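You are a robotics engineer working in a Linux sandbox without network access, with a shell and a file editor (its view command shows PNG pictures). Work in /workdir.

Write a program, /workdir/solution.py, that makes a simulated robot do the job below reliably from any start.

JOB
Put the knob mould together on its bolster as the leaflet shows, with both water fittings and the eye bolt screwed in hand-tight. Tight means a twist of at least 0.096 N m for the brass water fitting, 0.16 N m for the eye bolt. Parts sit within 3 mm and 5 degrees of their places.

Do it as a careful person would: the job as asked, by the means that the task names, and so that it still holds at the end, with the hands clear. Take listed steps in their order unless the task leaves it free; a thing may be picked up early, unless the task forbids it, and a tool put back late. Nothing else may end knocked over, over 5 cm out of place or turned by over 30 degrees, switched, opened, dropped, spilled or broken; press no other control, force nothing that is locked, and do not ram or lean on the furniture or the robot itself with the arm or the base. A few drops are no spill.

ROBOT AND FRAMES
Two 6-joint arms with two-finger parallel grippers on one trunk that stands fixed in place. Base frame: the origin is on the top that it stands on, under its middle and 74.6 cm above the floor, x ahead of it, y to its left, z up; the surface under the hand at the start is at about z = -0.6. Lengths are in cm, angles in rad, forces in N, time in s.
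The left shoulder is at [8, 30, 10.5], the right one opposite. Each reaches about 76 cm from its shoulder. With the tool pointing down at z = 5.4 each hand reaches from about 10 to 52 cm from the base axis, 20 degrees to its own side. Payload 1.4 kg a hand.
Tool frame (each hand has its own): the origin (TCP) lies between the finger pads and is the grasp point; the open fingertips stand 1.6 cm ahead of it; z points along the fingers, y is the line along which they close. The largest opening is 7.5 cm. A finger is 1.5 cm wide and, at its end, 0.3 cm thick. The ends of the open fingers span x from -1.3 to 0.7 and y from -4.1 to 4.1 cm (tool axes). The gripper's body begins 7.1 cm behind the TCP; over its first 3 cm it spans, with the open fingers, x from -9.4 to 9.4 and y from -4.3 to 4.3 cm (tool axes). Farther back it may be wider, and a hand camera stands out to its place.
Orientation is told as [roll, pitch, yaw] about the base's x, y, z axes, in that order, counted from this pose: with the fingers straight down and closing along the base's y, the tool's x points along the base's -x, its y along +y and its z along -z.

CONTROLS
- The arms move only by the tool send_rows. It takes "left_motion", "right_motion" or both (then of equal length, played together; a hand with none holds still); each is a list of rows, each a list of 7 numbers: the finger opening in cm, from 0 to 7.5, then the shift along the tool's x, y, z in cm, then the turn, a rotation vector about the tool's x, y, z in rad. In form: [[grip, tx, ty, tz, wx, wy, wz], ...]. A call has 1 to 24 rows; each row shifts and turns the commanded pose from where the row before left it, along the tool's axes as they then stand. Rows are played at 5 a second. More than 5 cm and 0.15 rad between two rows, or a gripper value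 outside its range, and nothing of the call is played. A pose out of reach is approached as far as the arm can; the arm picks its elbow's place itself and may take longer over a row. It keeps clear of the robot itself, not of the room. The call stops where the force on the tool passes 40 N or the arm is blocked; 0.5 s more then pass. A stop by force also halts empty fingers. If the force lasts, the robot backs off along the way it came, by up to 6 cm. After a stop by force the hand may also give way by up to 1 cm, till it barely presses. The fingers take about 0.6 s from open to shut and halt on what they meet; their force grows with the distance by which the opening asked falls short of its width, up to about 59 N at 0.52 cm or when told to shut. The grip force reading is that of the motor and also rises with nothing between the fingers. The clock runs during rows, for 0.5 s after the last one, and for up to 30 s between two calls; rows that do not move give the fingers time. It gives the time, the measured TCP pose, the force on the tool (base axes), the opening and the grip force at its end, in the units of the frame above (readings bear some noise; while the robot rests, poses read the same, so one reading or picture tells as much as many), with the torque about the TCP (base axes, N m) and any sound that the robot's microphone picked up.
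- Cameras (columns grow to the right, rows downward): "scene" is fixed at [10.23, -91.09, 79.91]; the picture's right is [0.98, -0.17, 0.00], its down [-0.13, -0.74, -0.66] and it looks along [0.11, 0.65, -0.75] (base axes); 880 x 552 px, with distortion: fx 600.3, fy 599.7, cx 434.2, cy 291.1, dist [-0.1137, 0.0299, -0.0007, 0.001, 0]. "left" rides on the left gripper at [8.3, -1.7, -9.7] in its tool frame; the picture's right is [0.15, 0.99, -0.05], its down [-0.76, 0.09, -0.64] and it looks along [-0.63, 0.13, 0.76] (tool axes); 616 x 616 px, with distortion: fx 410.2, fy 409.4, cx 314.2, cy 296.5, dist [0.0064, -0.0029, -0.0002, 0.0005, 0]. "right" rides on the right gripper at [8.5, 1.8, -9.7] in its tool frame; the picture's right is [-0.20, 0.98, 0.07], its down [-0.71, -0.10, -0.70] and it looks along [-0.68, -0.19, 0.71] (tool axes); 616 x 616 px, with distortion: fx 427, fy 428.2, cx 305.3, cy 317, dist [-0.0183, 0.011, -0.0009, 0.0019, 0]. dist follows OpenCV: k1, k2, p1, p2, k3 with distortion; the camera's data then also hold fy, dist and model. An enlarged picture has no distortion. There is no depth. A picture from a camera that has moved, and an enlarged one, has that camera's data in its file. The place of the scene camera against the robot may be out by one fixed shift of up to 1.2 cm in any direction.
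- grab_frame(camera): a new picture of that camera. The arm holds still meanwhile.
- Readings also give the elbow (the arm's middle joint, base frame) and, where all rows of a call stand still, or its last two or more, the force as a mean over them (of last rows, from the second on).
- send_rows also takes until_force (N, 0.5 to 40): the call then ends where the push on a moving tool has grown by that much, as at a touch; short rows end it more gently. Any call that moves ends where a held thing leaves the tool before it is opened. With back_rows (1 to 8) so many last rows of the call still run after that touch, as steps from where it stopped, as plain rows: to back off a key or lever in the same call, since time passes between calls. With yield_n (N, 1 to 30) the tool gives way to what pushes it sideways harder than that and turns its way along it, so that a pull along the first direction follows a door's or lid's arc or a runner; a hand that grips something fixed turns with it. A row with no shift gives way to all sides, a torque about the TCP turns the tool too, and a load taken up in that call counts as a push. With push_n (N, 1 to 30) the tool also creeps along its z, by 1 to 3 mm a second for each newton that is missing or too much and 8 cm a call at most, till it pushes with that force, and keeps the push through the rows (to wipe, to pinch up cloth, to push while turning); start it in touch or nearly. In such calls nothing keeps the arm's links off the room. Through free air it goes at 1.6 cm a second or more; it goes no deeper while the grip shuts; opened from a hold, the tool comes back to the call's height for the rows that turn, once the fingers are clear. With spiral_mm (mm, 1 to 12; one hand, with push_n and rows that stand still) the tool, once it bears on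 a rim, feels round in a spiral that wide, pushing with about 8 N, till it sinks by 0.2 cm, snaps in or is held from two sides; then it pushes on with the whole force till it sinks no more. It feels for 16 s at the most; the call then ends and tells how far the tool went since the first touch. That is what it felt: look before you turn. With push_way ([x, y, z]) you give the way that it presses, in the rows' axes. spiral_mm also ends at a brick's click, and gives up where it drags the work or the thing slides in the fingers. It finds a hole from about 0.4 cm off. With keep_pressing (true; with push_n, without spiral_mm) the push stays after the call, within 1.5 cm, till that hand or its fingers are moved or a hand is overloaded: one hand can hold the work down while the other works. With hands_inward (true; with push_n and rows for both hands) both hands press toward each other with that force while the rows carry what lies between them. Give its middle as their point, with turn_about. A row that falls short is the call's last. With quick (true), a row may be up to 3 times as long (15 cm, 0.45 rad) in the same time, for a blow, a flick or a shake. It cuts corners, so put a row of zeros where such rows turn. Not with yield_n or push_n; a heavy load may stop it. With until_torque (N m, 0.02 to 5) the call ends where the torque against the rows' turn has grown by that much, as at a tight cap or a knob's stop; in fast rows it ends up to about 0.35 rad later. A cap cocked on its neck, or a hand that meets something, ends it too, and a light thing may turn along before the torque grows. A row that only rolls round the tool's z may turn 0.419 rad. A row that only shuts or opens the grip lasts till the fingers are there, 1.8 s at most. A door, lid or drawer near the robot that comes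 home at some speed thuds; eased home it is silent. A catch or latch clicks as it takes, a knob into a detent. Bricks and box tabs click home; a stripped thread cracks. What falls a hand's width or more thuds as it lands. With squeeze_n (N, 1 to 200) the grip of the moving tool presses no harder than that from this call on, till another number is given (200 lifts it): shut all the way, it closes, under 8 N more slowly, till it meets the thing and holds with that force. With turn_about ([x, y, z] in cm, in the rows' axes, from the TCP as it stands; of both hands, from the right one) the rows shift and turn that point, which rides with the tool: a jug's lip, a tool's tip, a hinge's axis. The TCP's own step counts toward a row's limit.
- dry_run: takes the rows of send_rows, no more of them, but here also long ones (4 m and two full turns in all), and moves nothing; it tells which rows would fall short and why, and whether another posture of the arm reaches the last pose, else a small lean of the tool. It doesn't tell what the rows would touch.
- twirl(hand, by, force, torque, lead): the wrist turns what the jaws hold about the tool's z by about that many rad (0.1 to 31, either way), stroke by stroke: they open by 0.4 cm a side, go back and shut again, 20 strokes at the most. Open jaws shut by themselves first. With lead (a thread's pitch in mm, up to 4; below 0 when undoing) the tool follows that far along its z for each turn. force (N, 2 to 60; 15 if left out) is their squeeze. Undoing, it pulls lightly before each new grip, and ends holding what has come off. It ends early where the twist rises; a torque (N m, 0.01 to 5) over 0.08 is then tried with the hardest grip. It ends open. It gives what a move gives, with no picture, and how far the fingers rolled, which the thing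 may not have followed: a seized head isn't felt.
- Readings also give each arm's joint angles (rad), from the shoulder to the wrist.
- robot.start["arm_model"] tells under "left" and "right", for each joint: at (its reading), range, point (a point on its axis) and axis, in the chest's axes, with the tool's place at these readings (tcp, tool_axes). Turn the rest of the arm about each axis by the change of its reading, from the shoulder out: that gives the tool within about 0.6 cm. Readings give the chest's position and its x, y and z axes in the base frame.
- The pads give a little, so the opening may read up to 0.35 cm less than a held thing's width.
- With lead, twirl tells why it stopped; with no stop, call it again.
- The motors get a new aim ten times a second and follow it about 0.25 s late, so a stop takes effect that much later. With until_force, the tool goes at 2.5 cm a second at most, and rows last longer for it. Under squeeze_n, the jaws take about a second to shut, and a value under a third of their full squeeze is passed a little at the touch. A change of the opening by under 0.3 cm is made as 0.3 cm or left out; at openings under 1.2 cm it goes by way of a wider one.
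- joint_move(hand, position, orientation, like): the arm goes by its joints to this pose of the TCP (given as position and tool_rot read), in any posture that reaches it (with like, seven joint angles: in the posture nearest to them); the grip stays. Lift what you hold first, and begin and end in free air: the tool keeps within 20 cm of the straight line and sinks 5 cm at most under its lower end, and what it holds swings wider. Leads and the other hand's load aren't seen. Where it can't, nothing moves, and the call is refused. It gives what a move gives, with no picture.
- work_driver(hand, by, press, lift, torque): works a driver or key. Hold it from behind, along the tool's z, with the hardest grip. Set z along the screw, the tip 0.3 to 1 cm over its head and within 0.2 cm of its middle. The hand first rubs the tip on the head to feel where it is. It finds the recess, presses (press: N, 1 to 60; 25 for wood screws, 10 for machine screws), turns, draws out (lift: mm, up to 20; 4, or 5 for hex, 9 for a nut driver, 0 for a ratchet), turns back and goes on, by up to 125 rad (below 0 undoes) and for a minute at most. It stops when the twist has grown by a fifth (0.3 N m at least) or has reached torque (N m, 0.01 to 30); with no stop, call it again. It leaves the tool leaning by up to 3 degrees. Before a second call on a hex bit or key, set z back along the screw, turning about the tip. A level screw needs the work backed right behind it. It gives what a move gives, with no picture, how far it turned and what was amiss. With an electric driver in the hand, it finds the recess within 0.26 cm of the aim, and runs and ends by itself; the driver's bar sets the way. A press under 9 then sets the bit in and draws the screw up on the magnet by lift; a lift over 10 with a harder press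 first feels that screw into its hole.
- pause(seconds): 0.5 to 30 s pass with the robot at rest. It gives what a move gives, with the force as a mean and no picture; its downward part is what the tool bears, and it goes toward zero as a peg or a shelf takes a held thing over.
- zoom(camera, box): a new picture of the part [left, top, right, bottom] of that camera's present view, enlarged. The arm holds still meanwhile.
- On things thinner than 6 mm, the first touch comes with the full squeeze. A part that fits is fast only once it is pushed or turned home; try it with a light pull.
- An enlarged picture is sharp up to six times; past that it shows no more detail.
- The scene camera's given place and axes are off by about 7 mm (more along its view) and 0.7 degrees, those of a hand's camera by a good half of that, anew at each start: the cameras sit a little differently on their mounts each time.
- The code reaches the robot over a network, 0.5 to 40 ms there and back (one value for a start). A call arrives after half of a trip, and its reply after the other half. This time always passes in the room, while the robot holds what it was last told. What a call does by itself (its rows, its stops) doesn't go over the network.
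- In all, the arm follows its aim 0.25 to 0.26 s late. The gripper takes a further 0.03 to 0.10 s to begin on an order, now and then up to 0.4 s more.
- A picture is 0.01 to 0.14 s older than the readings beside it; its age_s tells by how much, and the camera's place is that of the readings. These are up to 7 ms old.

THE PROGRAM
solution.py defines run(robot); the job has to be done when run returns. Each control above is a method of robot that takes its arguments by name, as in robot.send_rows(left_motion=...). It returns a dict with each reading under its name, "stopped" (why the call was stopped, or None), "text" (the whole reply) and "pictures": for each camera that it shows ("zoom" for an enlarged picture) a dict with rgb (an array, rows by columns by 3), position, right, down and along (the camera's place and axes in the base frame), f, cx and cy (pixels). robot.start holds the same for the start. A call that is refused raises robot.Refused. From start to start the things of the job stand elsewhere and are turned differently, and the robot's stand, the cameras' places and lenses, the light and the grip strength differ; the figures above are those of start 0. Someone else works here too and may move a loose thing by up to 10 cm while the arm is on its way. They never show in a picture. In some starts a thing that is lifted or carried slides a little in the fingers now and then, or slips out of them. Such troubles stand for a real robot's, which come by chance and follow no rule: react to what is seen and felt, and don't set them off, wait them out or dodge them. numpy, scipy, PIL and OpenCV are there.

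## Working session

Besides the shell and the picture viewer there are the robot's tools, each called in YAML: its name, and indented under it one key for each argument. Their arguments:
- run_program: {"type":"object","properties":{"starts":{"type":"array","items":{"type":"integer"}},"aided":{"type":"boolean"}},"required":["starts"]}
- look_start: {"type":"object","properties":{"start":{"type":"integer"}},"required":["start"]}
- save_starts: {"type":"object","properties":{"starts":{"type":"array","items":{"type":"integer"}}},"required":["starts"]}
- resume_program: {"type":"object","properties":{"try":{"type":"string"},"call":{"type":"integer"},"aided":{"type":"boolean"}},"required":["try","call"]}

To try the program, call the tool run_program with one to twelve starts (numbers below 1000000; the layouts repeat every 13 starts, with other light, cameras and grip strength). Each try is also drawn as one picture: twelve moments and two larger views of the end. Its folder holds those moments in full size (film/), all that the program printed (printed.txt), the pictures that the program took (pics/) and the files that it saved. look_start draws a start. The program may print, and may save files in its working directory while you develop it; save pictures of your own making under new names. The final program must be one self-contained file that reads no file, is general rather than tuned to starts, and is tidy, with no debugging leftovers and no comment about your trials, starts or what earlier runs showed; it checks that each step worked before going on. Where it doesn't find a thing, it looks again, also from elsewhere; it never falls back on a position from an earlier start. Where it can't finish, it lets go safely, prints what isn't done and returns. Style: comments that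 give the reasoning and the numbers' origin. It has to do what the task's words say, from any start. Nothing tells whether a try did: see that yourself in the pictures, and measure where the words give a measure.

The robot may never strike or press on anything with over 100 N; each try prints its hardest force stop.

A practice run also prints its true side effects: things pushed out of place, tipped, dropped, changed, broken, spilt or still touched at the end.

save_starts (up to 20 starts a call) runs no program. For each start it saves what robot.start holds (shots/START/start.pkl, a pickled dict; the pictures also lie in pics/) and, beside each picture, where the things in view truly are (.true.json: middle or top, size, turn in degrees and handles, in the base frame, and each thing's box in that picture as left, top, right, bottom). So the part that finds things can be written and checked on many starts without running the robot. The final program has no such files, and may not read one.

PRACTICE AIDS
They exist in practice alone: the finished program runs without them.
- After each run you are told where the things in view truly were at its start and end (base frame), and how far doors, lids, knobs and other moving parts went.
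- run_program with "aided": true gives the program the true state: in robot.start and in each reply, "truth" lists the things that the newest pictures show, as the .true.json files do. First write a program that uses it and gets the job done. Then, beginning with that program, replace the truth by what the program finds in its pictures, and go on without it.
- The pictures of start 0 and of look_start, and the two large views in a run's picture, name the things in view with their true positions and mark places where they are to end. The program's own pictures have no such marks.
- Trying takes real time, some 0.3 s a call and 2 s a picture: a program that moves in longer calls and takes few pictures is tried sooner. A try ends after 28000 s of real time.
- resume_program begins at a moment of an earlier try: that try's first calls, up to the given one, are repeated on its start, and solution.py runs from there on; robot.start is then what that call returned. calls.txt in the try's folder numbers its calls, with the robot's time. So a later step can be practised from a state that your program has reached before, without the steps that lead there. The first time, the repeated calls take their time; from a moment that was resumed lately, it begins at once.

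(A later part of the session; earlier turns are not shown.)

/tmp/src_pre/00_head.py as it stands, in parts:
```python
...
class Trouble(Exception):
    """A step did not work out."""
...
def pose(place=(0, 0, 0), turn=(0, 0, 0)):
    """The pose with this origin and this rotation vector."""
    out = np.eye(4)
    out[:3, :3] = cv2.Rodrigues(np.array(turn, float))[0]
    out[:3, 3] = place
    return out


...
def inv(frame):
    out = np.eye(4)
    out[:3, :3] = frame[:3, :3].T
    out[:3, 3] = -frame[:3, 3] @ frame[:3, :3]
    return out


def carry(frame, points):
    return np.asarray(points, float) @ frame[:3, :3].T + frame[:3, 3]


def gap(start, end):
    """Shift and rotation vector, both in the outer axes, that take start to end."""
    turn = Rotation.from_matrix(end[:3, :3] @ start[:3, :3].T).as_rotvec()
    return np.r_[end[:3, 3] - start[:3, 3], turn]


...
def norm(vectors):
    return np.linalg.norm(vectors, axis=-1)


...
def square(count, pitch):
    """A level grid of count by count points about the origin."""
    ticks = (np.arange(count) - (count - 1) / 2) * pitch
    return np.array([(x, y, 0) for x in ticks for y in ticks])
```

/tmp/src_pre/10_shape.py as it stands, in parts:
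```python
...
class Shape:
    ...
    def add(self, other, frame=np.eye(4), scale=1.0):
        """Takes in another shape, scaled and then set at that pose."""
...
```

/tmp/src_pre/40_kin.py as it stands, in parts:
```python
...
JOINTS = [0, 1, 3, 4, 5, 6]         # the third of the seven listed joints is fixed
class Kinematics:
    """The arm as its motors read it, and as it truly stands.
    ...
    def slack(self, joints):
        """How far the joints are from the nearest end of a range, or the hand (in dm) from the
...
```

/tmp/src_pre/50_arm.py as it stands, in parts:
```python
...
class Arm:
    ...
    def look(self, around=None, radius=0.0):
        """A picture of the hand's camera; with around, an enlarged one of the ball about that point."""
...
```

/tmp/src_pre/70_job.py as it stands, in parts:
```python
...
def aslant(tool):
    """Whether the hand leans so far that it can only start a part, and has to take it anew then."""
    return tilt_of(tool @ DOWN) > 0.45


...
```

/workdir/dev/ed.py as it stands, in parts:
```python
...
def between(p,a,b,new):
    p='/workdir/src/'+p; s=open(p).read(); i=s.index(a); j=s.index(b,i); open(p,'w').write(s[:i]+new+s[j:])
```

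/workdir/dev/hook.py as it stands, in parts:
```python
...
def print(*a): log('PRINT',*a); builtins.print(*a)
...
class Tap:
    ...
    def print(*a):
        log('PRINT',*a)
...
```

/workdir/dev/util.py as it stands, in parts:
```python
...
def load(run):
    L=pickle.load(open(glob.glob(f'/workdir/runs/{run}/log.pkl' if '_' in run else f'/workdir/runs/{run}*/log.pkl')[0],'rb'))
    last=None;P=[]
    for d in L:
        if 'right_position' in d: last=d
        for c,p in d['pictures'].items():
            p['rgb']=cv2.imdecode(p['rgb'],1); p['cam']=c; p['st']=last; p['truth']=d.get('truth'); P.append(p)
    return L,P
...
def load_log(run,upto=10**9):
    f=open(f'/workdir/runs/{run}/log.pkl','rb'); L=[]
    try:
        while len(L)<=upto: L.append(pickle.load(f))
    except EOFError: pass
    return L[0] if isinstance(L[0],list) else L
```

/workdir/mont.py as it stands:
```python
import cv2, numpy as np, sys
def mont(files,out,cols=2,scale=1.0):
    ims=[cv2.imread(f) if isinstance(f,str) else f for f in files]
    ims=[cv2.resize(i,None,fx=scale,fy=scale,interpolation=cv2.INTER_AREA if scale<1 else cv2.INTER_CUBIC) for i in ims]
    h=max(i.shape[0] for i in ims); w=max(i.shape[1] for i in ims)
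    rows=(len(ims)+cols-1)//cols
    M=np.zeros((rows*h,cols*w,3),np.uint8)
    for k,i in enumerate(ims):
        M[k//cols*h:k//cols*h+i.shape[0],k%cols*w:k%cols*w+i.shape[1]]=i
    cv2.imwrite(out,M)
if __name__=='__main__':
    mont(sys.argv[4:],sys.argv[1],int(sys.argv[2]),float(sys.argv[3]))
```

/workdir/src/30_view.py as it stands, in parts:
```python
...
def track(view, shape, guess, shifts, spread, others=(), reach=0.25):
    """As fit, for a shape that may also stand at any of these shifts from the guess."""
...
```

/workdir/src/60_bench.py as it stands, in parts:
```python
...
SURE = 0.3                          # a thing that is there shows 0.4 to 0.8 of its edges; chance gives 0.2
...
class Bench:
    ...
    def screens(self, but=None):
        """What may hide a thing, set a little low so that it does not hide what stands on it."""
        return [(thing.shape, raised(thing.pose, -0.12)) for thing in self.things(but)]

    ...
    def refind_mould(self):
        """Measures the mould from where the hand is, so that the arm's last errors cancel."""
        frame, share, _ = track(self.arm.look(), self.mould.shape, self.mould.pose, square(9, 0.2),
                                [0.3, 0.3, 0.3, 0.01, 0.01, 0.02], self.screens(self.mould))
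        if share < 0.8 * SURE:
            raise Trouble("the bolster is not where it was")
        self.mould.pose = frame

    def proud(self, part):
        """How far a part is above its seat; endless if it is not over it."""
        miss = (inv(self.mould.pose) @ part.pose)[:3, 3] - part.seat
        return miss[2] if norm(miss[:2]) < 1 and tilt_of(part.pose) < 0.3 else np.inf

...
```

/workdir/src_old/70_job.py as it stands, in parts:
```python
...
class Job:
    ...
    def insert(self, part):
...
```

```bash
cd /workdir && cat dev/mk.sh && cat dev/hook.py && ls dev && ls && ls runs 2>/dev/null | tail -30; df -h /workdir | tail -1
```

```text
#!/bin/bash
# mk.sh [RUN CALL] [extra files]: dev solution
cd /workdir; cat src/*.py dev/hook.py > solution.py
if [ -n "$1" ] && [ "$1" != - ]; then printf "resume_from('/workdir/runs/%s/s%04d.pkl')\n" $1 $2 >> solution.py; fi
shift; shift; for f in "$@"; do echo "$f" >> solution.py; done
python -c "import ast;ast.parse(open('/workdir/solution.py').read())"
# ---- dev hook
import pickle, json, os, time, traceback, builtins
np.set_printoptions(precision=3,suppress=True,linewidth=200)
LOG=open('dev.txt','w',buffering=1); TAP=[None]; STREAM=open('log.pkl','wb')
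def log(*a): builtins.print('%4d'%(TAP[0].n if TAP[0] else 0),*a,file=LOG)
def print(*a): log('PRINT',*a); builtins.print(*a)
def short(r): return [l for l in r['text'].split('\n') if l and not l.startswith(('left_','right_','right joints','chest','clock','truth'))]
class Tap:
    def __init__(s,robot):
        s.r=robot; s.start=robot.start; s.Refused=robot.Refused; s.log=[]; s.n=0; s.rec('start',{},robot.start); TAP[0]=s
    def rec(s,name,k,r):
        d=dict(r); d['pictures']={c:{a:(v if a!='rgb' else cv2.imencode('.png',v)[1]) for a,v in p.items()} for c,p in r.get('pictures',{}).items()}
        d['call']=name; d['args']=k; pickle.dump(d,STREAM); STREAM.flush(); s.log=s.log[-40:]+[dict(d,pictures=0)]; s.last=s.log[-1]
    def __getattr__(s,name):
        def f(**k):
            flush(); r=getattr(s.r,name)(**k); s.n+=1; s.rec(name,k,r)
            if name not in('zoom','grab_frame') and short(r): log('   [%s]'%name,short(r))
            return r
        return f
    def save(s): flush(); pickle.dump(FITLOG,open('fits.pkl','wb'))
def drawv(v,items,others=()):
    im=np.clip(v.image[:,:,::-1]*1.2,0,255).astype(np.uint8).copy()
    for sh,T in items:
        for u in v.project(carry(T,v.edges_of(sh,T,others)[:,:3])):
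            cv2.circle(im,tuple(np.round(u*8).astype(int).tolist()),9,(255,0,255),-1,cv2.LINE_AA,3)
    return im[::-1,::-1]
FITS=[]; FITLOG=[]; _fit=fit; CTX=['']; NAME=['']; PART=[None]
def fit(views,shape,guess,spread,reach,others=()):
    r=_fit(views,shape,guess,spread,reach,others)
    if CTX[-1] in('refind','regard','refind_mould','gauge_in_seat') and not(PART[0].twin and shape is PART[0].twin.shape): FITS.append((r,views[0],shape,others,CTX[-1]))
    return r
def top(): return max(FITS,key=lambda f:f[0][1]*f[0][2]**.5)
def flush():
    if FITS:
        r,v,sh,o,c=top(); FITS.clear()
        cv2.imwrite('d%04d_%s.jpg'%(TAP[0].n,c),drawv(v,[(sh,r[0])],o)); FITLOG.append(dict(n=TAP[0].n,ctx=c,name=NAME[0],eye=v.eye,T=r[0],share=r[1],mount=JOB[0].arm.mount,opening=JOB[0].arm.opening,scale=JOB[0].bench.scale))
def share(): return 'share %.2f/%d'%top()[0][1:] if FITS else ''
JOB=[None]
def around(cls,name,before=None,after=None):
    f=getattr(cls,name)
    def g(s,*a,**k):
        CTX.append(name); b=before(s,*a) if before else None
        try: r=f(s,*a,**k)
        except Trouble as e: log('!!',name,e); raise
        finally: CTX.pop()
        if after: after(s,b,r,*a)
        return r
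    setattr(cls,name,g)
def truth(name):
    key={'IN':'brass','OUT':'brass'}.get(name.split()[0],name.split()[0]); T=TAP[0].last.get('truth') or []
    b=[t for t in T if t['name']=='mould bolster']
    if b:
        b=b[0]; B=inv(at(*b['centre'][:2],b['foot_top_z'][1],b['yaw']*DEG)); s=(b['size'][0]+b['size'][1])/32
        return [(carry(B,(*t['centre'][:2],t['foot_top_z'][0]))/s,round(t['yaw']-b['yaw']),t['tilt']) for t in T if key in t['name']]
def _init(s,*a): JOB[0]=s
around(Job,'__init__',_init)
def snap(s):
    b=s.bench; a=s.arm
    pickle.dump(dict(errors=s.kin.errors,mount=a.mount,aim=a.aim,grip=a.grip,scale=b.scale,table=b.table,mould=(b.mould.pose,b.mould.shape.__dict__),mat=b.mat,covered=b.covered,strangers=b.strangers,
      parts=[(p.pose,p.done) for p in b.parts],holders=[h.pose for h in b.holders]),open('s%04d.pkl'%TAP[0].n,'wb'))
def _m(s,p): NAME[0]=p.name; PART[0]=p; snap(s); log('=====',p.name,'clock',[d['clock'] for d in TAP[0].log if 'clock' in d][-1],'cpu %.0f'%time.process_time())
around(Job,'mount',_m,lambda s,b,r,p:log('DONE',p.name,to_six(inv(s.bench.mould.pose@at(*p.seat))@p.pose),truth(p.name)))
for n in('take','lift','start','push_home','screw','tighten','lower','let_go','set_down','back_off','travel','withdraw'): around(Job,n,lambda s,*a:log('--',CTX[-1]))
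around(Job,'grasp_for',None,lambda s,b,r,p,*a:log('grasp',s.kin.inverse(p.pose@r[0]),'lean %.2f'%(PI-tilt_of(r[0])),r[1]))
around(Job,'grip',None,lambda s,b,r,p,w,*a:log('grip',r,s.arm.opening,'%.2f'%w,s.arm.squeeze))
around(Job,'regard',lambda s:s.held,lambda s,b,r:log('regard',gap(b,s.held),share(),'op',s.arm.opening))
around(Bench,'refind',lambda s,p,*a:p.pose,lambda s,b,r,p,*a:log('refind',r,gap(b,p.pose),share()))
around(Bench,'refind_mould',lambda s:s.mould.pose,lambda s,b,r:log('mould',gap(b,s.mould.pose),share()))
around(Bench,'gauge_in_seat',None,lambda s,b,r,p:log('gauge',r,'%.2f'%s.proud(p),share()))
around(Bench,'calibrate',None,lambda s,b,r:log('scale',s.scale,s.kin.errors,to_six(s.mould.pose)))
around(Bench,'survey',None,lambda s,b,r:pickle.dump(([(v.image.astype(np.float16),v.joints) for v in s.views[:8]],[t.home for t in s.parts]),open('views.pkl','wb')))
around(Bench,'candidates',None,lambda s,b,r,t,*a:'locate' in CTX and log('cands',[(*carry(f,t.middle).round(1).tolist(),round(tilt_of(f)/DEG)) for f in r[:1]],len(r),true_pose(t.name) if len(a)>3 else ''))
def true_pose(name):
    key={'IN':'brass','OUT':'brass'}.get(name.split()[0],name.split()[0]); T=[t for d in TAP[0].log[-20:] for t in d.get('truth') or []]; B=[t for t in T if t['name']=='mould bolster']
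    if B:
        B=B[-1]; X=JOB[0].bench.mould.pose@inv(at(*B['centre'][:2],B['foot_top_z'][1],B['yaw']*DEG)); return {(*carry(X,t['centre']).round(1).tolist(),t['tilt']) for t in T if key in t['name']}
around(Bench,'search',None,lambda s,b,r,t,*a:log('search',t.name,r and to_six(t.pose)))
around(Bench,'locate',lambda s,t:log('LOCATE',t.name))
def _p(s,b,r,*a):
    j=JOB[0]
    if j.load and CTX[-1] in('start','screw','tighten','lower'):
        log('    at',to_six(inv(j.bench.mould.pose@at(*j.load.seat))@s.tool@j.held),'lead',gap(s.tool,s.aimed),'F',s.force,'M',s.torque[2],s.opening,r or '')
    elif CTX[-1]=='lift': log('    lift %.2f lead %.2f F %.0f'%(s.tool[2,3],gap(s.tool,s.aimed)[2],s.force[2]),s.opening)
around(Arm,'play',None,_p); around(Arm,'wait',None,_p)
_run=run
def run(robot):
    tap=Tap(robot)
    try: _run(tap)
    except Exception as e: log(traceback.format_exc()); print("CRASH",e)
    finally: tap.save()
def resume_from(path):
    d=pickle.load(open(path,'rb'))
    def survey(b):
        a=b.arm; a.kin.errors=d['errors']; a.mount=d['mount']; a.aim=d['aim']; a.grip=d['grip']; b.scale=d['scale']; b.table=d['table']; b.cells[:,2]=b.table
        b.mould=Thing('bolster',bolster_shape(),b.scale,360); b.mould.pose=d['mould'][0]; b.mould.shape.__dict__.update(d['mould'][1]); b.mat,b.covered,b.strangers=d['mat'],d['covered'],d['strangers']
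        b.parts,b.holders=make_kit(b.scale)
        for p,q in zip(b.parts,d['parts']): p.pose,p.done=q
        for h,q in zip(b.holders,d['holders']): h.pose=q
        for t in b.parts+b.holders+[b.mould]: t.lost=False
        V,homes=pickle.load(open(os.path.dirname(path)+'/views.pkl','rb')); b.views=[type('V',(),dict(image=i.astype(np.float32),joints=j)) for i,j in V]
        for p,h in zip(b.parts,homes): p.home=h
    Bench.survey=survey; m=Job.mount; Job.mount=lambda s,p:p.done or m(s,p)
    i=Arm.__init__; st=pickle.load(open(os.path.dirname(path)+'/log.pkl','rb')); st=st[0] if isinstance(st,list) else st
    def init(a,robot):
        now=robot.start; robot.start=dict(st,pictures={c:dict(p,rgb=cv2.imdecode(p['rgb'],1)) for c,p in st['pictures'].items()}); i(a,robot); a.note(robot.pause(seconds=.5))
    Arm.__init__=init
def drop_test(names=None,quick=True,seed=0,upto=14):
    left={}; play=Arm.play
    def p(a,path,**k):
        j=JOB[0]
        if j.load and 'travel' in CTX and (names is None or j.load.name.split()[0] in names):
            n=left.setdefault(j.load.name,np.random.RandomState(seed+int(j.bench.scale*1e6)+len(left)).randint(2,upto))
            left[j.load.name]=n-len(path)
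            if 0<n<=len(path):
                play(a,list(path[:n])); a.grip=min(a.opening+.5,7.5); play(a,[a.aim]*2); a.grip=0; play(a,[a.aim]*3); log('DROP at',a.tool[:3,3]); raise Trouble('test drop')
        return play(a,path,**k)
    Arm.play=p; m=Job.mount
    began=[0]
    for cls,n in((Job,'take'),(Bench,'locate'),(Job,'start')):
        def budget(s,*a):
            if TAP[0].n-began[0]>260: raise Lost('budget')
        f=getattr(cls,n); setattr(cls,n,lambda s,*a,f=f:budget(s) or f(s,*a))
    def mount(s,part):
        began[0]=TAP[0].n
        try: m(s,part)
        except Trouble as e:
            builtins.print('FAILED',e); log('FAILED',e)
            with suppress(Trouble):
                if s.load: s.set_down()
            s.load=None
    Job.mount=mount
    global print
    def print(*a):
        log('PRINT',*a)
    if quick:
        def screw(s,part):
            s.arm.roll(max(s.arm.roll_room(1)-.1,0),PITCH,until_torque=.08,squeeze_n=15); s.follow(); part.seat[2]+=s.bench.proud(part)
        Job.screw=screw
base0.py
base1.py
c1.pkl
c1.py
c2.pkl
c2.py
c3.py
c4.py
c5.py
cl.py
collect.py
d0.py
d1.py
d2.py
d3.py
e1.py
e2.py
e3.py
e4.py
ed.py
f1.py
f2.pkl
f2.py
g0.py
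g1.py
g2.py
g3.py
g4.py
g5.pkl
g5.py
g6.py
geo0.py
h0.py
h1.py
h2.py
h3.py
hook.py
k1.pkl
k1.py
k2.pkl
k2.py
k3.py
k4.py
k5.py
k6.py
l1.py
lay.json
lib.py
mk.sh
mklay.py
ov.py
q1.py
q2.py
r1.py
r2.py
r3.py
raw.py
sh.py
shp.py
st.py
tr.py
util.py
x0.py
x1.py
x2.py
dev
mont.py
pics
runs
shots
solution.py
src
src_old
start0
v
014_start0
014_start1
014_start3
014_start5
015_start5
016_start5
017_start5
018_start0
019_start0
020_start0
020_start10
020_start3
020_start7
020_start8
020_start9
021_start0
021_start10
021_start3
021_start8
022_start3
023_start10
024_start10
025_start2
025_start9
026_start18
026_start20
027_start1
027_start4
027_start7
027_start9
/dev/vda        252G  9.0G   73G  12% /
```

```bash
cd /workdir && cat dev/ov.py dev/st.py dev/cl.py dev/g0.py dev/util.py
```

```text
import sys,re,pickle; sys.path.insert(0,"/workdir/dev"); from util import load_log
run=sys.argv[1]; mx=int(sys.argv[2]) if len(sys.argv)>2 else 14; only=sys.argv[3:]
L=load_log(run); k=99; name=''
def tr(n):
    key={'IN':'brass','OUT':'brass'}.get(name,name)
    for m in range(n,max(n-10,0),-1):
        t=[t for t in L[m].get('truth') or [] if key in t['name']]
        if t: t=max(t,key=lambda t:t['tilt']); return 'T(%g %g %g t%d)'%(*t['centre'],t['tilt'])
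    return 'T()'
for l in open(f'/workdir/runs/{run}/dev.txt'):
    m=re.match(r'\s*(\d+) +(\S+) ?(.*)',l)
    if not m: continue
    n,w,r=int(m[1]),m[2],m[3]; v=[float(x) for x in re.findall(r'-?\d+\.\d*',r)]; o=None
    if w=='=====': name=r.split()[0]; k=0 if not only or name in only else 99; o='\n%s@%d'%(name,n)
    elif w=='DROP': o='DROP@%d z%.0f'%(n,v[2])
    elif w=='search' and name: o='%d'%n
    elif w=='cands': o='c'+re.sub(r'[ ,]+',' ',r)
    elif w=='refind': o='rf%.0f'%(100*v[-1])
    elif w=='regard': o='rg%.0f'%(100*v[-2])
    elif w=='grasp': o='G%.2f'%v[-2]
    elif w=='grip' and (v[-1]>35 or 'False' in r): o='grip@%d %.2f/%.2f'%(n,v[0],v[1])
    elif w=='--' and r in('start','set_down'): o=r
    elif w=='PRINT' and 'test drop' not in r: o='!%d'%n+r.split(':')[-1][:28]
    elif w in('DONE','FAILED') and (not only or name in only): print(w,n,end=' ')
    if o:
        k+=1
        if k<=mx: print(o,end=' ')
print()
import sys,re,glob,collections,numpy as np
S=collections.defaultdict(list)
for f in sorted(sum((glob.glob(f'/workdir/runs/{a}*/dev.txt') for a in sys.argv[1:]),[])):
    name=''
    for l in open(f):
        if '=====' in l: name=l.split()[2]
        m=re.match(r'\s*(\d+) (\w+) .*share (\S+)/(\d+)',l)
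        if m: S[m[2],name].append((float(m[3]),f.split('/')[3].replace('_start',':'),int(m[1])))
for c in('refind','regard','mould','gauge'):
    print(c,'; '.join('%s %.0f<%.0f %s@%d'%(n,100*min(v)[0],100*np.median([x[0] for x in v]),*min(v)[1:]) for (k,n),v in S.items() if k==c))
# montage of the logged close-ups: RUN:call ...
import sys,glob,cv2; sys.path.insert(0,'/workdir')
from mont import mont
ims=[]
for a in sys.argv[3:]:
    r,n=a.split(':'); r=r.replace('_','_start'); F=sorted(glob.glob(f'/workdir/runs/{r}/d*.jpg')); f=min(F,key=lambda f:abs(int(f.split('/')[-1][1:5])-int(n)))
    im=cv2.resize(cv2.imread(f),(int(sys.argv[2]),)*2,interpolation=cv2.INTER_AREA); cv2.putText(im,r[9:]+':'+f.split('/')[-1][1:12],(4,16),0,.55,(0,255,255),2); ims.append(im)
mont(ims,'/workdir/v/a.png',int(sys.argv[1]),1)
from lib import *
class Fake:
    def __init__(s,st): s.start=st
def dec(d): return dict(d,pictures={c:dict(p,rgb=cv2.imdecode(p['rgb'],1)) for c,p in d['pictures'].items()})
def setup(run,L,call):
    d=pickle.load(open(f'/workdir/runs/{run}/s%04d.pkl'%call,'rb'))
    a=Arm(Fake(dec(L[0]))); b=Bench(a)
    a.kin.errors=d['errors']; a.mount=d['mount']; b.scale=d['scale']; b.table=d['table']; b.cells[:,2]=b.table
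    b.mould=Thing('bolster',bolster_shape(),b.scale,360); b.mould.pose=d['mould'][0]; b.mould.shape.__dict__.update(d['mould'][1]); b.mat,b.covered,b.strangers=d['mat'],d['covered'],d['strangers']
    b.parts,b.holders=make_kit(b.scale)
    for p,q in zip(b.parts,d['parts']): p.pose,p.done=q
    for h,q in zip(b.holders,d['holders']): h.pose=q
    for t in b.parts+b.holders+[b.mould]: t.lost=False
    return b
def view_at(b,L,n):
    a=b.arm; k=n
    while 'right_position' not in L[k]: k-=1
    a.note(L[k]); a.robot.grab_frame=lambda **kw:dec(L[n]); return a.look()
def views(b,L,a,e): return [view_at(b,L,n) for n in range(a,e+1) if L[n]['call']=='grab_frame']
import pickle, cv2, numpy as np, sys, json, glob
sys.path.insert(0,'/workdir')
from mont import mont
np.set_printoptions(precision=3,suppress=True,linewidth=170)
def load(run):
    L=pickle.load(open(glob.glob(f'/workdir/runs/{run}/log.pkl' if '_' in run else f'/workdir/runs/{run}*/log.pkl')[0],'rb'))
    last=None;P=[]
    for d in L:
        if 'right_position' in d: last=d
        for c,p in d['pictures'].items():
            p['rgb']=cv2.imdecode(p['rgb'],1); p['cam']=c; p['st']=last; p['truth']=d.get('truth'); P.append(p)
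    return L,P
def loadpic(f):
    p=json.load(open(f[:-4]+'.json')); p={k:(np.array(v) if isinstance(v,list) else v) for k,v in p.items()}
    p['rgb']=cv2.imread(f)[:,:,::-1].copy(); return p

def load_log(run,upto=10**9):
    f=open(f'/workdir/runs/{run}/log.pkl','rb'); L=[]
    try:
        while len(L)<=upto: L.append(pickle.load(f))
    except EOFError: pass
    return L[0] if isinstance(L[0],list) else L
```

```bash
cd /workdir && cat > dev/m1.py <<'EOF'
import sys,pickle,glob,re
sys.path.insert(0,'dev')
import numpy as np
exec(''.join(open(f).read() for f in sorted(glob.glob('src/*.py'))))
np.set_printoptions(precision=2,suppress=True,linewidth=200)
for run in sys.argv[1:]:
    try: F=pickle.load(open(f'runs/{run}/fits.pkl','rb'))
    except Exception as e: print(run,e); continue
    B=pickle.load(open(sorted(glob.glob(f'runs/{run}/s0*.pkl'))[0],'rb'))['mould'][0]
    out={}
    for f in F:
        if f['ctx']=='refind_mould':
            g=gap(B,f['T']); out.setdefault(f['name'][:6],[]).append((norm(g[:3]),norm(g[3:]),f['share']))
    print(run,' | '.join('%s %.2f %.3f %.2f'%(k,*np.max(v,0)[:2],np.min(v,0)[2]) for k,v in out.items()))
EOF
python dev/m1.py 020_start0 020_start3 020_start7 020_start8 021_start0 021_start3 021_start8 026_start18 026_start20 027_start1 027_start4 027_start7 027_start9
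```

```text
020_start0 IN wat 0.33 0.013 0.49 | OUT wa 0.35 0.017 0.51 | eye bo 0.21 0.004 0.56
020_start3 IN wat 0.17 0.010 0.65
020_start7 IN wat 0.59 0.015 0.71
020_start8 IN wat 0.29 0.007 0.67
021_start0 IN wat 0.09 0.006 0.50 | OUT wa 0.25 0.008 0.55 | eye bo 0.11 0.008 0.52 | round  0.10 0.003 0.51 | oblong 0.08 0.005 0.54 | thick  0.12 0.003 0.54 | thin p 0.15 0.005 0.52 | cavity 0.21 0.008 0.41 | sprue  0.12 0.006 0.40 | locati 0.17 0.008 0.44
021_start3 IN wat 0.16 0.007 0.67 | OUT wa 0.10 0.006 0.63 | eye bo 0.19 0.005 0.66 | round  0.12 0.004 0.62 | oblong 0.10 0.004 0.53 | thick  0.15 0.004 0.58 | thin p 0.16 0.004 0.59 | cavity 0.24 0.006 0.48 | sprue  0.14 0.002 0.48 | locati 0.16 0.003 0.43
021_start8 IN wat 0.25 0.008 0.69 | OUT wa 0.12 0.008 0.64 | eye bo 0.20 0.008 0.66 | round  0.16 0.002 0.57 | oblong 0.14 0.003 0.55 | thick  0.19 0.003 0.55 | thin p 0.23 0.006 0.54 | cavity 0.19 0.006 0.53 | sprue  0.07 0.003 0.47 | locati 0.13 0.004 0.45
026_start18 IN wat 0.24 0.007 0.70 | OUT wa 0.17 0.004 0.60 | eye bo 0.21 0.006 0.68 | round  0.07 0.005 0.59 | oblong 0.13 0.005 0.58 | thick  0.22 0.005 0.54 | thin p 0.24 0.006 0.57 | cavity 0.10 0.003 0.53 | sprue  0.11 0.004 0.50 | locati 0.15 0.005 0.48
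026_start20 IN wat 0.16 0.003 0.65 | OUT wa 0.25 0.008 0.62 | eye bo 0.16 0.009 0.63 | round  0.07 0.005 0.59 | oblong 0.18 0.007 0.49 | thick  0.11 0.006 0.54 | thin p 0.26 0.008 0.56 | cavity 0.23 0.009 0.48 | sprue  0.17 0.009 0.38 | locati 0.24 0.014 0.39
027_start1 IN wat 0.15 0.003 0.66 | eye bo 0.27 0.005 0.65 | round  0.16 0.014 0.51 | oblong 0.09 0.002 0.53 | cavity 0.11 0.005 0.56 | sprue  0.31 0.021 0.27 | locati 0.14 0.022 0.24
027_start4 IN wat 0.37 0.007 0.56 | oblong 0.13 0.003 0.57 | thick  0.14 0.003 0.58 | thin p 0.22 0.003 0.58 | cavity 0.21 0.004 0.50 | sprue  0.15 0.004 0.21 | locati 0.11 0.004 0.19
027_start7 OUT wa 0.25 0.006 0.74 | eye bo 0.21 0.006 0.69 | round  0.19 0.002 0.64 | oblong 0.22 0.011 0.60 | thick  1.01 0.032 0.22 | cavity 0.19 0.006 0.52 | locati 0.21 0.005 0.47
027_start9 IN wat 0.25 0.004 0.48 | OUT wa 4.05 0.062 0.11 | eye bo 3.97 0.059 0.11 | oblong 3.95 0.051 0.03 | thick  3.92 0.052 0.05 | sprue  3.88 0.051 0.04 | locati 3.89 0.053 0.05
```

```bash
cd /workdir && cat > dev/m2.py <<'EOF'
import sys,pickle,glob,re
sys.path.insert(0,'dev')
import numpy as np
np.set_printoptions(precision=2,suppress=True,linewidth=200)
from util import load_log
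for run in sys.argv[1:]:
    L=load_log(run); J=np.array([d['right_joint angles'] for d in L if 'right_joint angles' in d])
    print(run,'max elbow',J[J[:,3].argmax()],'min sh',J[J[:,1].argmin()])
    seen=set()
    for n,d in enumerate(L):
        if 'body' in d['text'] or 'itself' in d['text']:
            k=tuple(np.round(d['right_joint angles'],1))
            if k not in seen: seen.add(k); print('   ',n,np.array(d['right_joint angles']),d['right_position'],[l[:150] for l in d['text'].split('\n') if 'body' in l][:1] if len(seen)==1 else '')
EOF
python dev/m2.py 021_start0 021_start3 021_start8 026_start18 026_start20 027_start1 027_start4 027_start7 027_start9 2>&1 | cut -c1-330
```

```text
021_start0 max elbow [-0.56  -0.6    0.     2.546  1.15   1.539  1.883] min sh [-0.559 -0.613  0.     2.536  1.164  1.55   1.88 ]
021_start3 max elbow [ 0.096 -0.218  0.     2.327  1.093  1.546 -1.97 ] min sh [ 0.087 -0.229  0.     2.313  1.141  1.545 -1.995]
021_start8 max elbow [ 0.26  -0.201  0.     2.327  0.998  1.55  -1.967] min sh [ 0.269 -0.201  0.     2.318  0.995  1.553 -1.923]
026_start18 max elbow [-1.08  -0.264  0.     2.452  0.745  1.632  0.208] min sh [-1.072 -0.332  0.     2.143  1.161  1.634  0.215]
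026_start20 max elbow [-0.599 -0.602  0.     2.525  1.127  1.557  1.868] min sh [-0.599 -0.602  0.     2.525  1.127  1.557  1.868]
027_start1 max elbow [ 0.894 -0.686  0.     2.784  0.297  2.239  0.667] min sh [ 0.058 -0.984  0.     2.719  0.466  1.042 -0.312]
    1144 [ 1.583  0.178  0.     1.684  1.365  1.756 -0.777] [11.8, -3.16, 12.37] ["right hand out of reach, approached as far as the arm can: row 7 (row 7: the arm would meet the robot's body; short by 0.7 cm and 0.07 rad)"]
027_start4 max elbow [-0.286 -0.34   0.     2.623  1.096  0.478 -1.812] min sh [-0.23  -0.456  0.     2.421  1.312  0.48  -1.688]
027_start7 max elbow [ 0.897 -0.995  0.     3.047 -0.086  2.602  0.401] min sh [ 0.141 -1.257  0.     2.653  0.616  2.19   0.267]
    96 [ 1.415 -0.695  0.     2.618  1.196  2.25  -1.534] [21.3, -21.88, 10.38] ["right hand out of reach, approached as far as the arm can: row 2 (row 2: the arm would meet the robot's body; short by 0.5 cm and 0.0 rad)"]
    100 [ 1.435 -0.703  0.     2.585  1.255  2.248 -1.51 ] [21.03, -22.06, 11.24] 
    104 [ 1.447 -0.703  0.     2.581  1.264  2.262 -1.499] [21.08, -22.05, 11.51] 
    108 [ 1.452 -0.709  0.     2.567  1.293  2.258 -1.491] [20.97, -22.2, 11.9] 
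    124 [ 1.431 -0.705  0.     2.587  1.25   2.257 -1.515] [21.2, -22.07, 11.36] 
    132 [ 1.456 -0.712  0.     2.548  1.326  2.255 -1.485] [20.86, -22.42, 12.35] 
    846 [ 0.154 -1.126  0.     2.599  0.642  2.086  0.199] [25.73, -34.47, 15.01] 
    850 [ 0.129 -1.192  0.     2.609  0.639  2.126  0.229] [25.14, -35.49, 15.91] 
    854 [ 0.127 -1.227  0.     2.62   0.637  2.155  0.239] [24.8, -35.97, 16.14] 
    858 [ 0.131 -1.234  0.     2.628  0.632  2.169  0.255] [24.78, -36.07, 16.05] 
    866 [ 0.147 -1.253  0.     2.639  0.63   2.189  0.265] [24.65, -36.04, 16.01] 
    874 [ 0.141 -1.257  0.     2.653  0.616  2.19   0.267] [24.76, -36.12, 15.74] 
    878 [ 0.155 -1.246  0.     2.632  0.639  2.197  0.274] [24.63, -36.0, 16.03] 
027_start9 max elbow [ 0.106 -0.871  0.     2.986 -0.084  1.838  0.216] min sh [ 0.283 -1.042  0.     2.859  0.349  1.951  0.307]
    1351 [-0.084 -0.588  0.     2.471  1.234  1.742  1.555] [19.14, -29.63, 6.13] ["right hand out of reach, approached as far as the arm can: row 2 (row 2: the arm would meet the robot's body; short by 0.4 cm and 0.0 rad)"]
    1358 [-0.22  -0.572  0.     2.475  1.213  1.669  1.422] [19.06, -30.16, 5.97] 
    1372 [-0.353 -0.532  0.     2.503  1.162  1.571  1.283] [19.16, -30.36, 5.21] 
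    1386 [-0.086 -0.579  0.     2.475  1.227  1.752  1.555] [19.13, -29.81, 5.9] 
    1414 [-0.089 -0.585  0.     2.482  1.213  1.751  1.548] [19.28, -29.81, 5.8] 
```

```bash
cd /workdir && cat > dev/m3.py <<'EOF'
import sys,pickle,glob,re
sys.path.insert(0,'dev')
import numpy as np
from util import load_log
exec(''.join(open(f).read() for f in sorted(glob.glob('src/*.py'))))
np.set_printoptions(precision=1,suppress=True,linewidth=200)
rows=[]
for run in sys.argv[1:]:
    L=load_log(run); k=Kinematics(L[0])
    for n,d in enumerate(L):
        if 'right_joint angles' not in d: continue
        j=np.array(d['right_joint angles'])[JOINTS]
        frame=np.eye(4); P=[]
        for axis,point,angle in zip(k.axes,k.points,j-k.zero):
            P.append(carry(frame,point)); link=pose(turn=axis*angle); link[:3,3]=point-link[:3,:3]@point; frame=frame@link
        T=frame@k.tool
        P=P[3:]+list(carry(T,[(-9.4,0,-7),(-9.4,0,-13),(-4.4,0,-10),(9, 1.8, -11), (0, 5.3, -7.5), (0, -5.3, -7.5)]))
        P=np.array(P); r=norm(P[:,:2]-k.foot)
        rows.append(('body' in d['text'],run,n,r,P[:,2],k.slack(j),np.hypot(r,np.maximum(P[:,2]-12.6,0))))
    print(k.foot,[carry(inv(k.tool),p) for p in k.points[3:]],k.points[:2])
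for b,run,n,r,z,s,h in rows:
    if b: print(run,n,h,z[:3],'%.2f'%s)
H=np.array([x[6] for x in rows if not x[0]]); print('free min',H.min(0), np.percentile(H,1,axis=0))
EOF
python dev/m3.py 027_start1 027_start7 027_start9 021_start0 026_start20 2>&1 | cut -c1-230
```

```text
[  6. -30.] [array([ -4.4,  -0. , -24. ]), array([ -6.3,  -3.5, -16.6]), array([ -4.4,  -0. , -13.1])] [[  6.  -30.    6.4]
 [  6.9 -31.8  10.5]]
[  6. -30.] [array([ -4.4,   0. , -24. ]), array([ -8.4,   0. , -16.6]), array([ -4.4,  -0. , -13.1])] [[  6.  -30.    6.4]
 [  8.  -30.   10.5]]
[  6. -30.] [array([ -4.3,  -0. , -24. ]), array([ -6.3,  -3.5, -16.6]), array([ -4.4,  -0. , -13.1])] [[  6.  -30.    6.4]
 [  6.9 -31.8  10.5]]
[  6. -30.] [array([ -4.4,   0.1, -24. ]), array([ -8.4,   0. , -16.6]), array([ -4.4,  -0. , -13.1])] [[  6.  -30.    6.4]
 [  8.  -30.   10.5]]
[  6. -30.] [array([ -4.4,   0. , -24. ]), array([ -8.3,   0. , -16.6]), array([ -4.4,  -0. , -13.1])] [[  6.  -30.    6.4]
 [  8.  -30.   10.5]]
027_start1 1144 [39.1 38.2 33.1 34.3 36.2 31.9 25.2 24.6 33.1] [35.2 27.5 24.4] 0.17
027_start1 1148 [39.1 38.2 33.1 34.3 36.2 31.9 25.2 24.6 33.1] [35.2 27.5 24.4] 0.17
027_start1 1152 [39.1 38.2 33.1 34.3 36.2 31.9 25.2 24.6 33.1] [35.2 27.5 24.4] 0.17
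027_start1 1156 [39.1 38.2 33.1 34.3 36.2 31.9 25.2 24.6 33.1] [35.2 27.5 24.4] 0.17
027_start1 1160 [39.1 38.2 33.1 34.3 36.2 31.9 25.2 24.6 33.1] [35.2 27.5 24.4] 0.17
027_start1 1164 [39.1 38.2 33.1 34.3 36.2 31.9 25.2 24.6 33.1] [35.2 27.5 24.4] 0.17
027_start1 1168 [39.1 38.2 33.1 34.3 36.2 31.9 25.2 24.6 33.1] [35.2 27.5 24.4] 0.17
027_start1 1172 [39.1 38.2 33.1 34.3 36.2 31.9 25.2 24.6 33.1] [35.2 27.5 24.4] 0.17
027_start1 1176 [39.1 38.2 33.1 34.3 36.2 31.9 25.2 24.6 33.1] [35.2 27.5 24.4] 0.17
027_start1 1180 [39.1 38.2 33.1 34.3 36.2 31.9 25.2 24.6 33.1] [35.2 27.5 24.4] 0.17
027_start7 96 [18.4 16.4 11.8 11.  10.9 11.6 20.  10.8 18.5] [28.  20.6 17.8] 0.34
027_start7 100 [19.1 16.6 12.  10.7 11.  11.6 20.3 10.9 18.5] [28.9 21.5 18.7] 0.28
027_start7 104 [19.2 16.7 12.1 10.7 11.  11.6 20.4 10.9 18.5] [29.  21.6 18.8] 0.27
027_start7 108 [19.5 16.7 12.1 10.5 10.9 11.5 20.5 11.  18.4] [29.4 21.9 19.2] 0.24
027_start7 112 [19.7 16.8 12.2 10.4 11.  11.5 20.5 10.9 18.4] [29.5 22.  19.4] 0.23
027_start7 116 [19.1 16.6 12.  10.6 10.8 11.5 20.4 11.  18.5] [28.9 21.6 18.8] 0.28
027_start7 120 [19.7 16.8 12.2 10.4 11.  11.6 20.6 11.  18.4] [29.6 22.1 19.4] 0.23
027_start7 124 [19.1 16.6 12.  10.7 10.9 11.6 20.3 11.  18.5] [28.8 21.5 18.7] 0.29
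027_start7 128 [19.5 16.8 12.2 10.4 10.9 11.6 20.7 11.2 18.5] [29.4 22.  19.3] 0.25
027_start7 132 [19.9 16.9 12.3 10.3 11.  11.6 20.8 11.1 18.4] [29.9 22.4 19.7] 0.21
027_start7 136 [19.8 16.8 12.2 10.3 11.  11.5 20.6 11.  18.3] [29.7 22.2 19.6] 0.22
027_start7 846 [17.7 20.  16.5 23.1 21.3 17.4  7.8 16.8 14.7] [30.2 29.8 24.8] 0.04
027_start7 850 [17.4 19.6 16.1 22.7 20.9 17.   8.  16.7 14.3] [30.  30.  25.1] 0.06
027_start7 854 [17.  19.3 15.8 22.4 20.6 16.7  8.  16.6 14. ] [29.6 29.9 25.1] 0.06
027_start7 858 [16.8 19.1 15.6 22.3 20.4 16.6  8.1 16.6 13.9] [29.4 29.7 24.9] 0.07
027_start7 862 [16.8 19.1 15.5 22.2 20.3 16.5  8.  16.5 13.8] [29.4 29.8 25. ] 0.06
027_start7 866 [16.6 18.8 15.3 22.  20.1 16.4  8.2 16.5 13.7] [29.2 29.5 24.7] 0.08
027_start7 870 [16.6 19.  15.5 22.2 20.2 16.5  8.2 16.5 13.8] [29.2 29.7 24.9] 0.08
027_start7 874 [16.2 18.6 15.2 21.9 19.9 16.2  8.3 16.5 13.6] [28.8 29.2 24.4] 0.09
027_start7 878 [16.7 19.  15.4 22.1 20.2 16.4  8.2 16.5 13.6] [29.3 29.6 24.8] 0.08
027_start7 882 [16.6 18.9 15.4 22.1 20.2 16.4  8.2 16.5 13.8] [29.2 29.5 24.7] 0.08
027_start9 1351 [22.  19.8 14.7 14.7 16.1 13.6 19.2 18.4  8.1] [30.7 23.4 19.8] 0.07
027_start9 1358 [21.9 19.9 14.8 15.2 16.5 13.7 18.6 18.4  7.9] [30.4 23.1 19.5] 0.05
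027_start9 1365 [21.9 19.8 14.7 14.8 16.1 13.6 19.3 18.5  8.2] [30.5 23.2 19.6] 0.08
027_start9 1372 [21.4 19.8 14.8 15.8 16.7 13.9 18.  18.4  7.8] [29.2 21.9 18.3] 0.04
027_start9 1379 [22.  19.8 14.7 14.6 16.  13.5 19.3 18.4  8.1] [30.6 23.3 19.8] 0.07
027_start9 1386 [21.9 19.8 14.7 14.8 16.1 13.6 19.2 18.5  8.1] [30.5 23.1 19.6] 0.07
027_start9 1393 [22.  19.8 14.7 14.8 16.2 13.6 19.1 18.4  8. ] [30.7 23.3 19.8] 0.06
027_start9 1400 [21.9 19.9 14.8 15.3 16.5 13.8 18.6 18.4  7.9] [30.3 23.1 19.4] 0.05
027_start9 1407 [21.8 19.7 14.6 14.6 16.  13.5 19.1 18.3  8. ] [30.5 23.1 19.6] 0.06
027_start9 1414 [21.7 19.7 14.6 14.9 16.1 13.6 19.1 18.5  8.1] [30.3 23.1 19.5] 0.07
027_start9 1421 [22.  19.8 14.7 14.8 16.2 13.6 19.2 18.5  8.1] [30.6 23.3 19.7] 0.07
free min [ 7.6 14.5 13.  10.2 11.5 12.3  7.8 11.7  7.8] [ 9.8 16.  13.8 12.3 13.3 13.1  8.2 14.3  9.5]
```

```bash
cd /workdir && rm -rf /tmp/src_027 && cp -r src /tmp/src_027 && cat dev/ed.py && cat > /tmp/e.py <<'EOF'
import sys; sys.path.insert(0,'dev')
from ed import *
B='src/60_bench.py'; J='src/70_job.py'; K='src/40_kin.py'
# G
between(B,"    def refind_mould(self):","    def proud(self",'''    def refind_mould(self):
        """Measures the mould from where the hand is, so that the arm's last errors cancel."""
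        frame, share, _ = track(self.arm.look(), self.mould.shape, self.bolster, square(9, 0.2),
                                [0.3, 0.3, 0.3, 0.01, 0.01, 0.02], self.screens(self.mould))
        if share < SURE / 2:
            self.mould.lost = True
            raise Trouble("the bolster is not where it was")
        # The gauged arm errs by less than 0.6 cm; a flat or poor view may mislead by more.
        plain = share > 1.5 * SURE and not aslant(self.arm.tool)
        near = share > SURE and norm(gap(self.bolster, frame) * (1, 1, 1, 20, 20, 20)) < 0.6
        self.mould.pose = frame if plain or near else self.bolster

''')
EOF
grep -n "def between" -A8 dev/ed.py
```

```text
def sub(p,a,b):
    p='/workdir/src/'+p if '/' not in p else p
    s=open(p).read(); assert s.count(a)==1,(p,a,s.count(a)); open(p,'w').write(s.replace(a,b))
def between(p,a,b,new):
    p='/workdir/src/'+p; s=open(p).read(); i=s.index(a); j=s.index(b,i); open(p,'w').write(s[:i]+new+s[j:])
4:def between(p,a,b,new):
5-    p='/workdir/src/'+p; s=open(p).read(); i=s.index(a); j=s.index(b,i); open(p,'w').write(s[:i]+new+s[j:])
```

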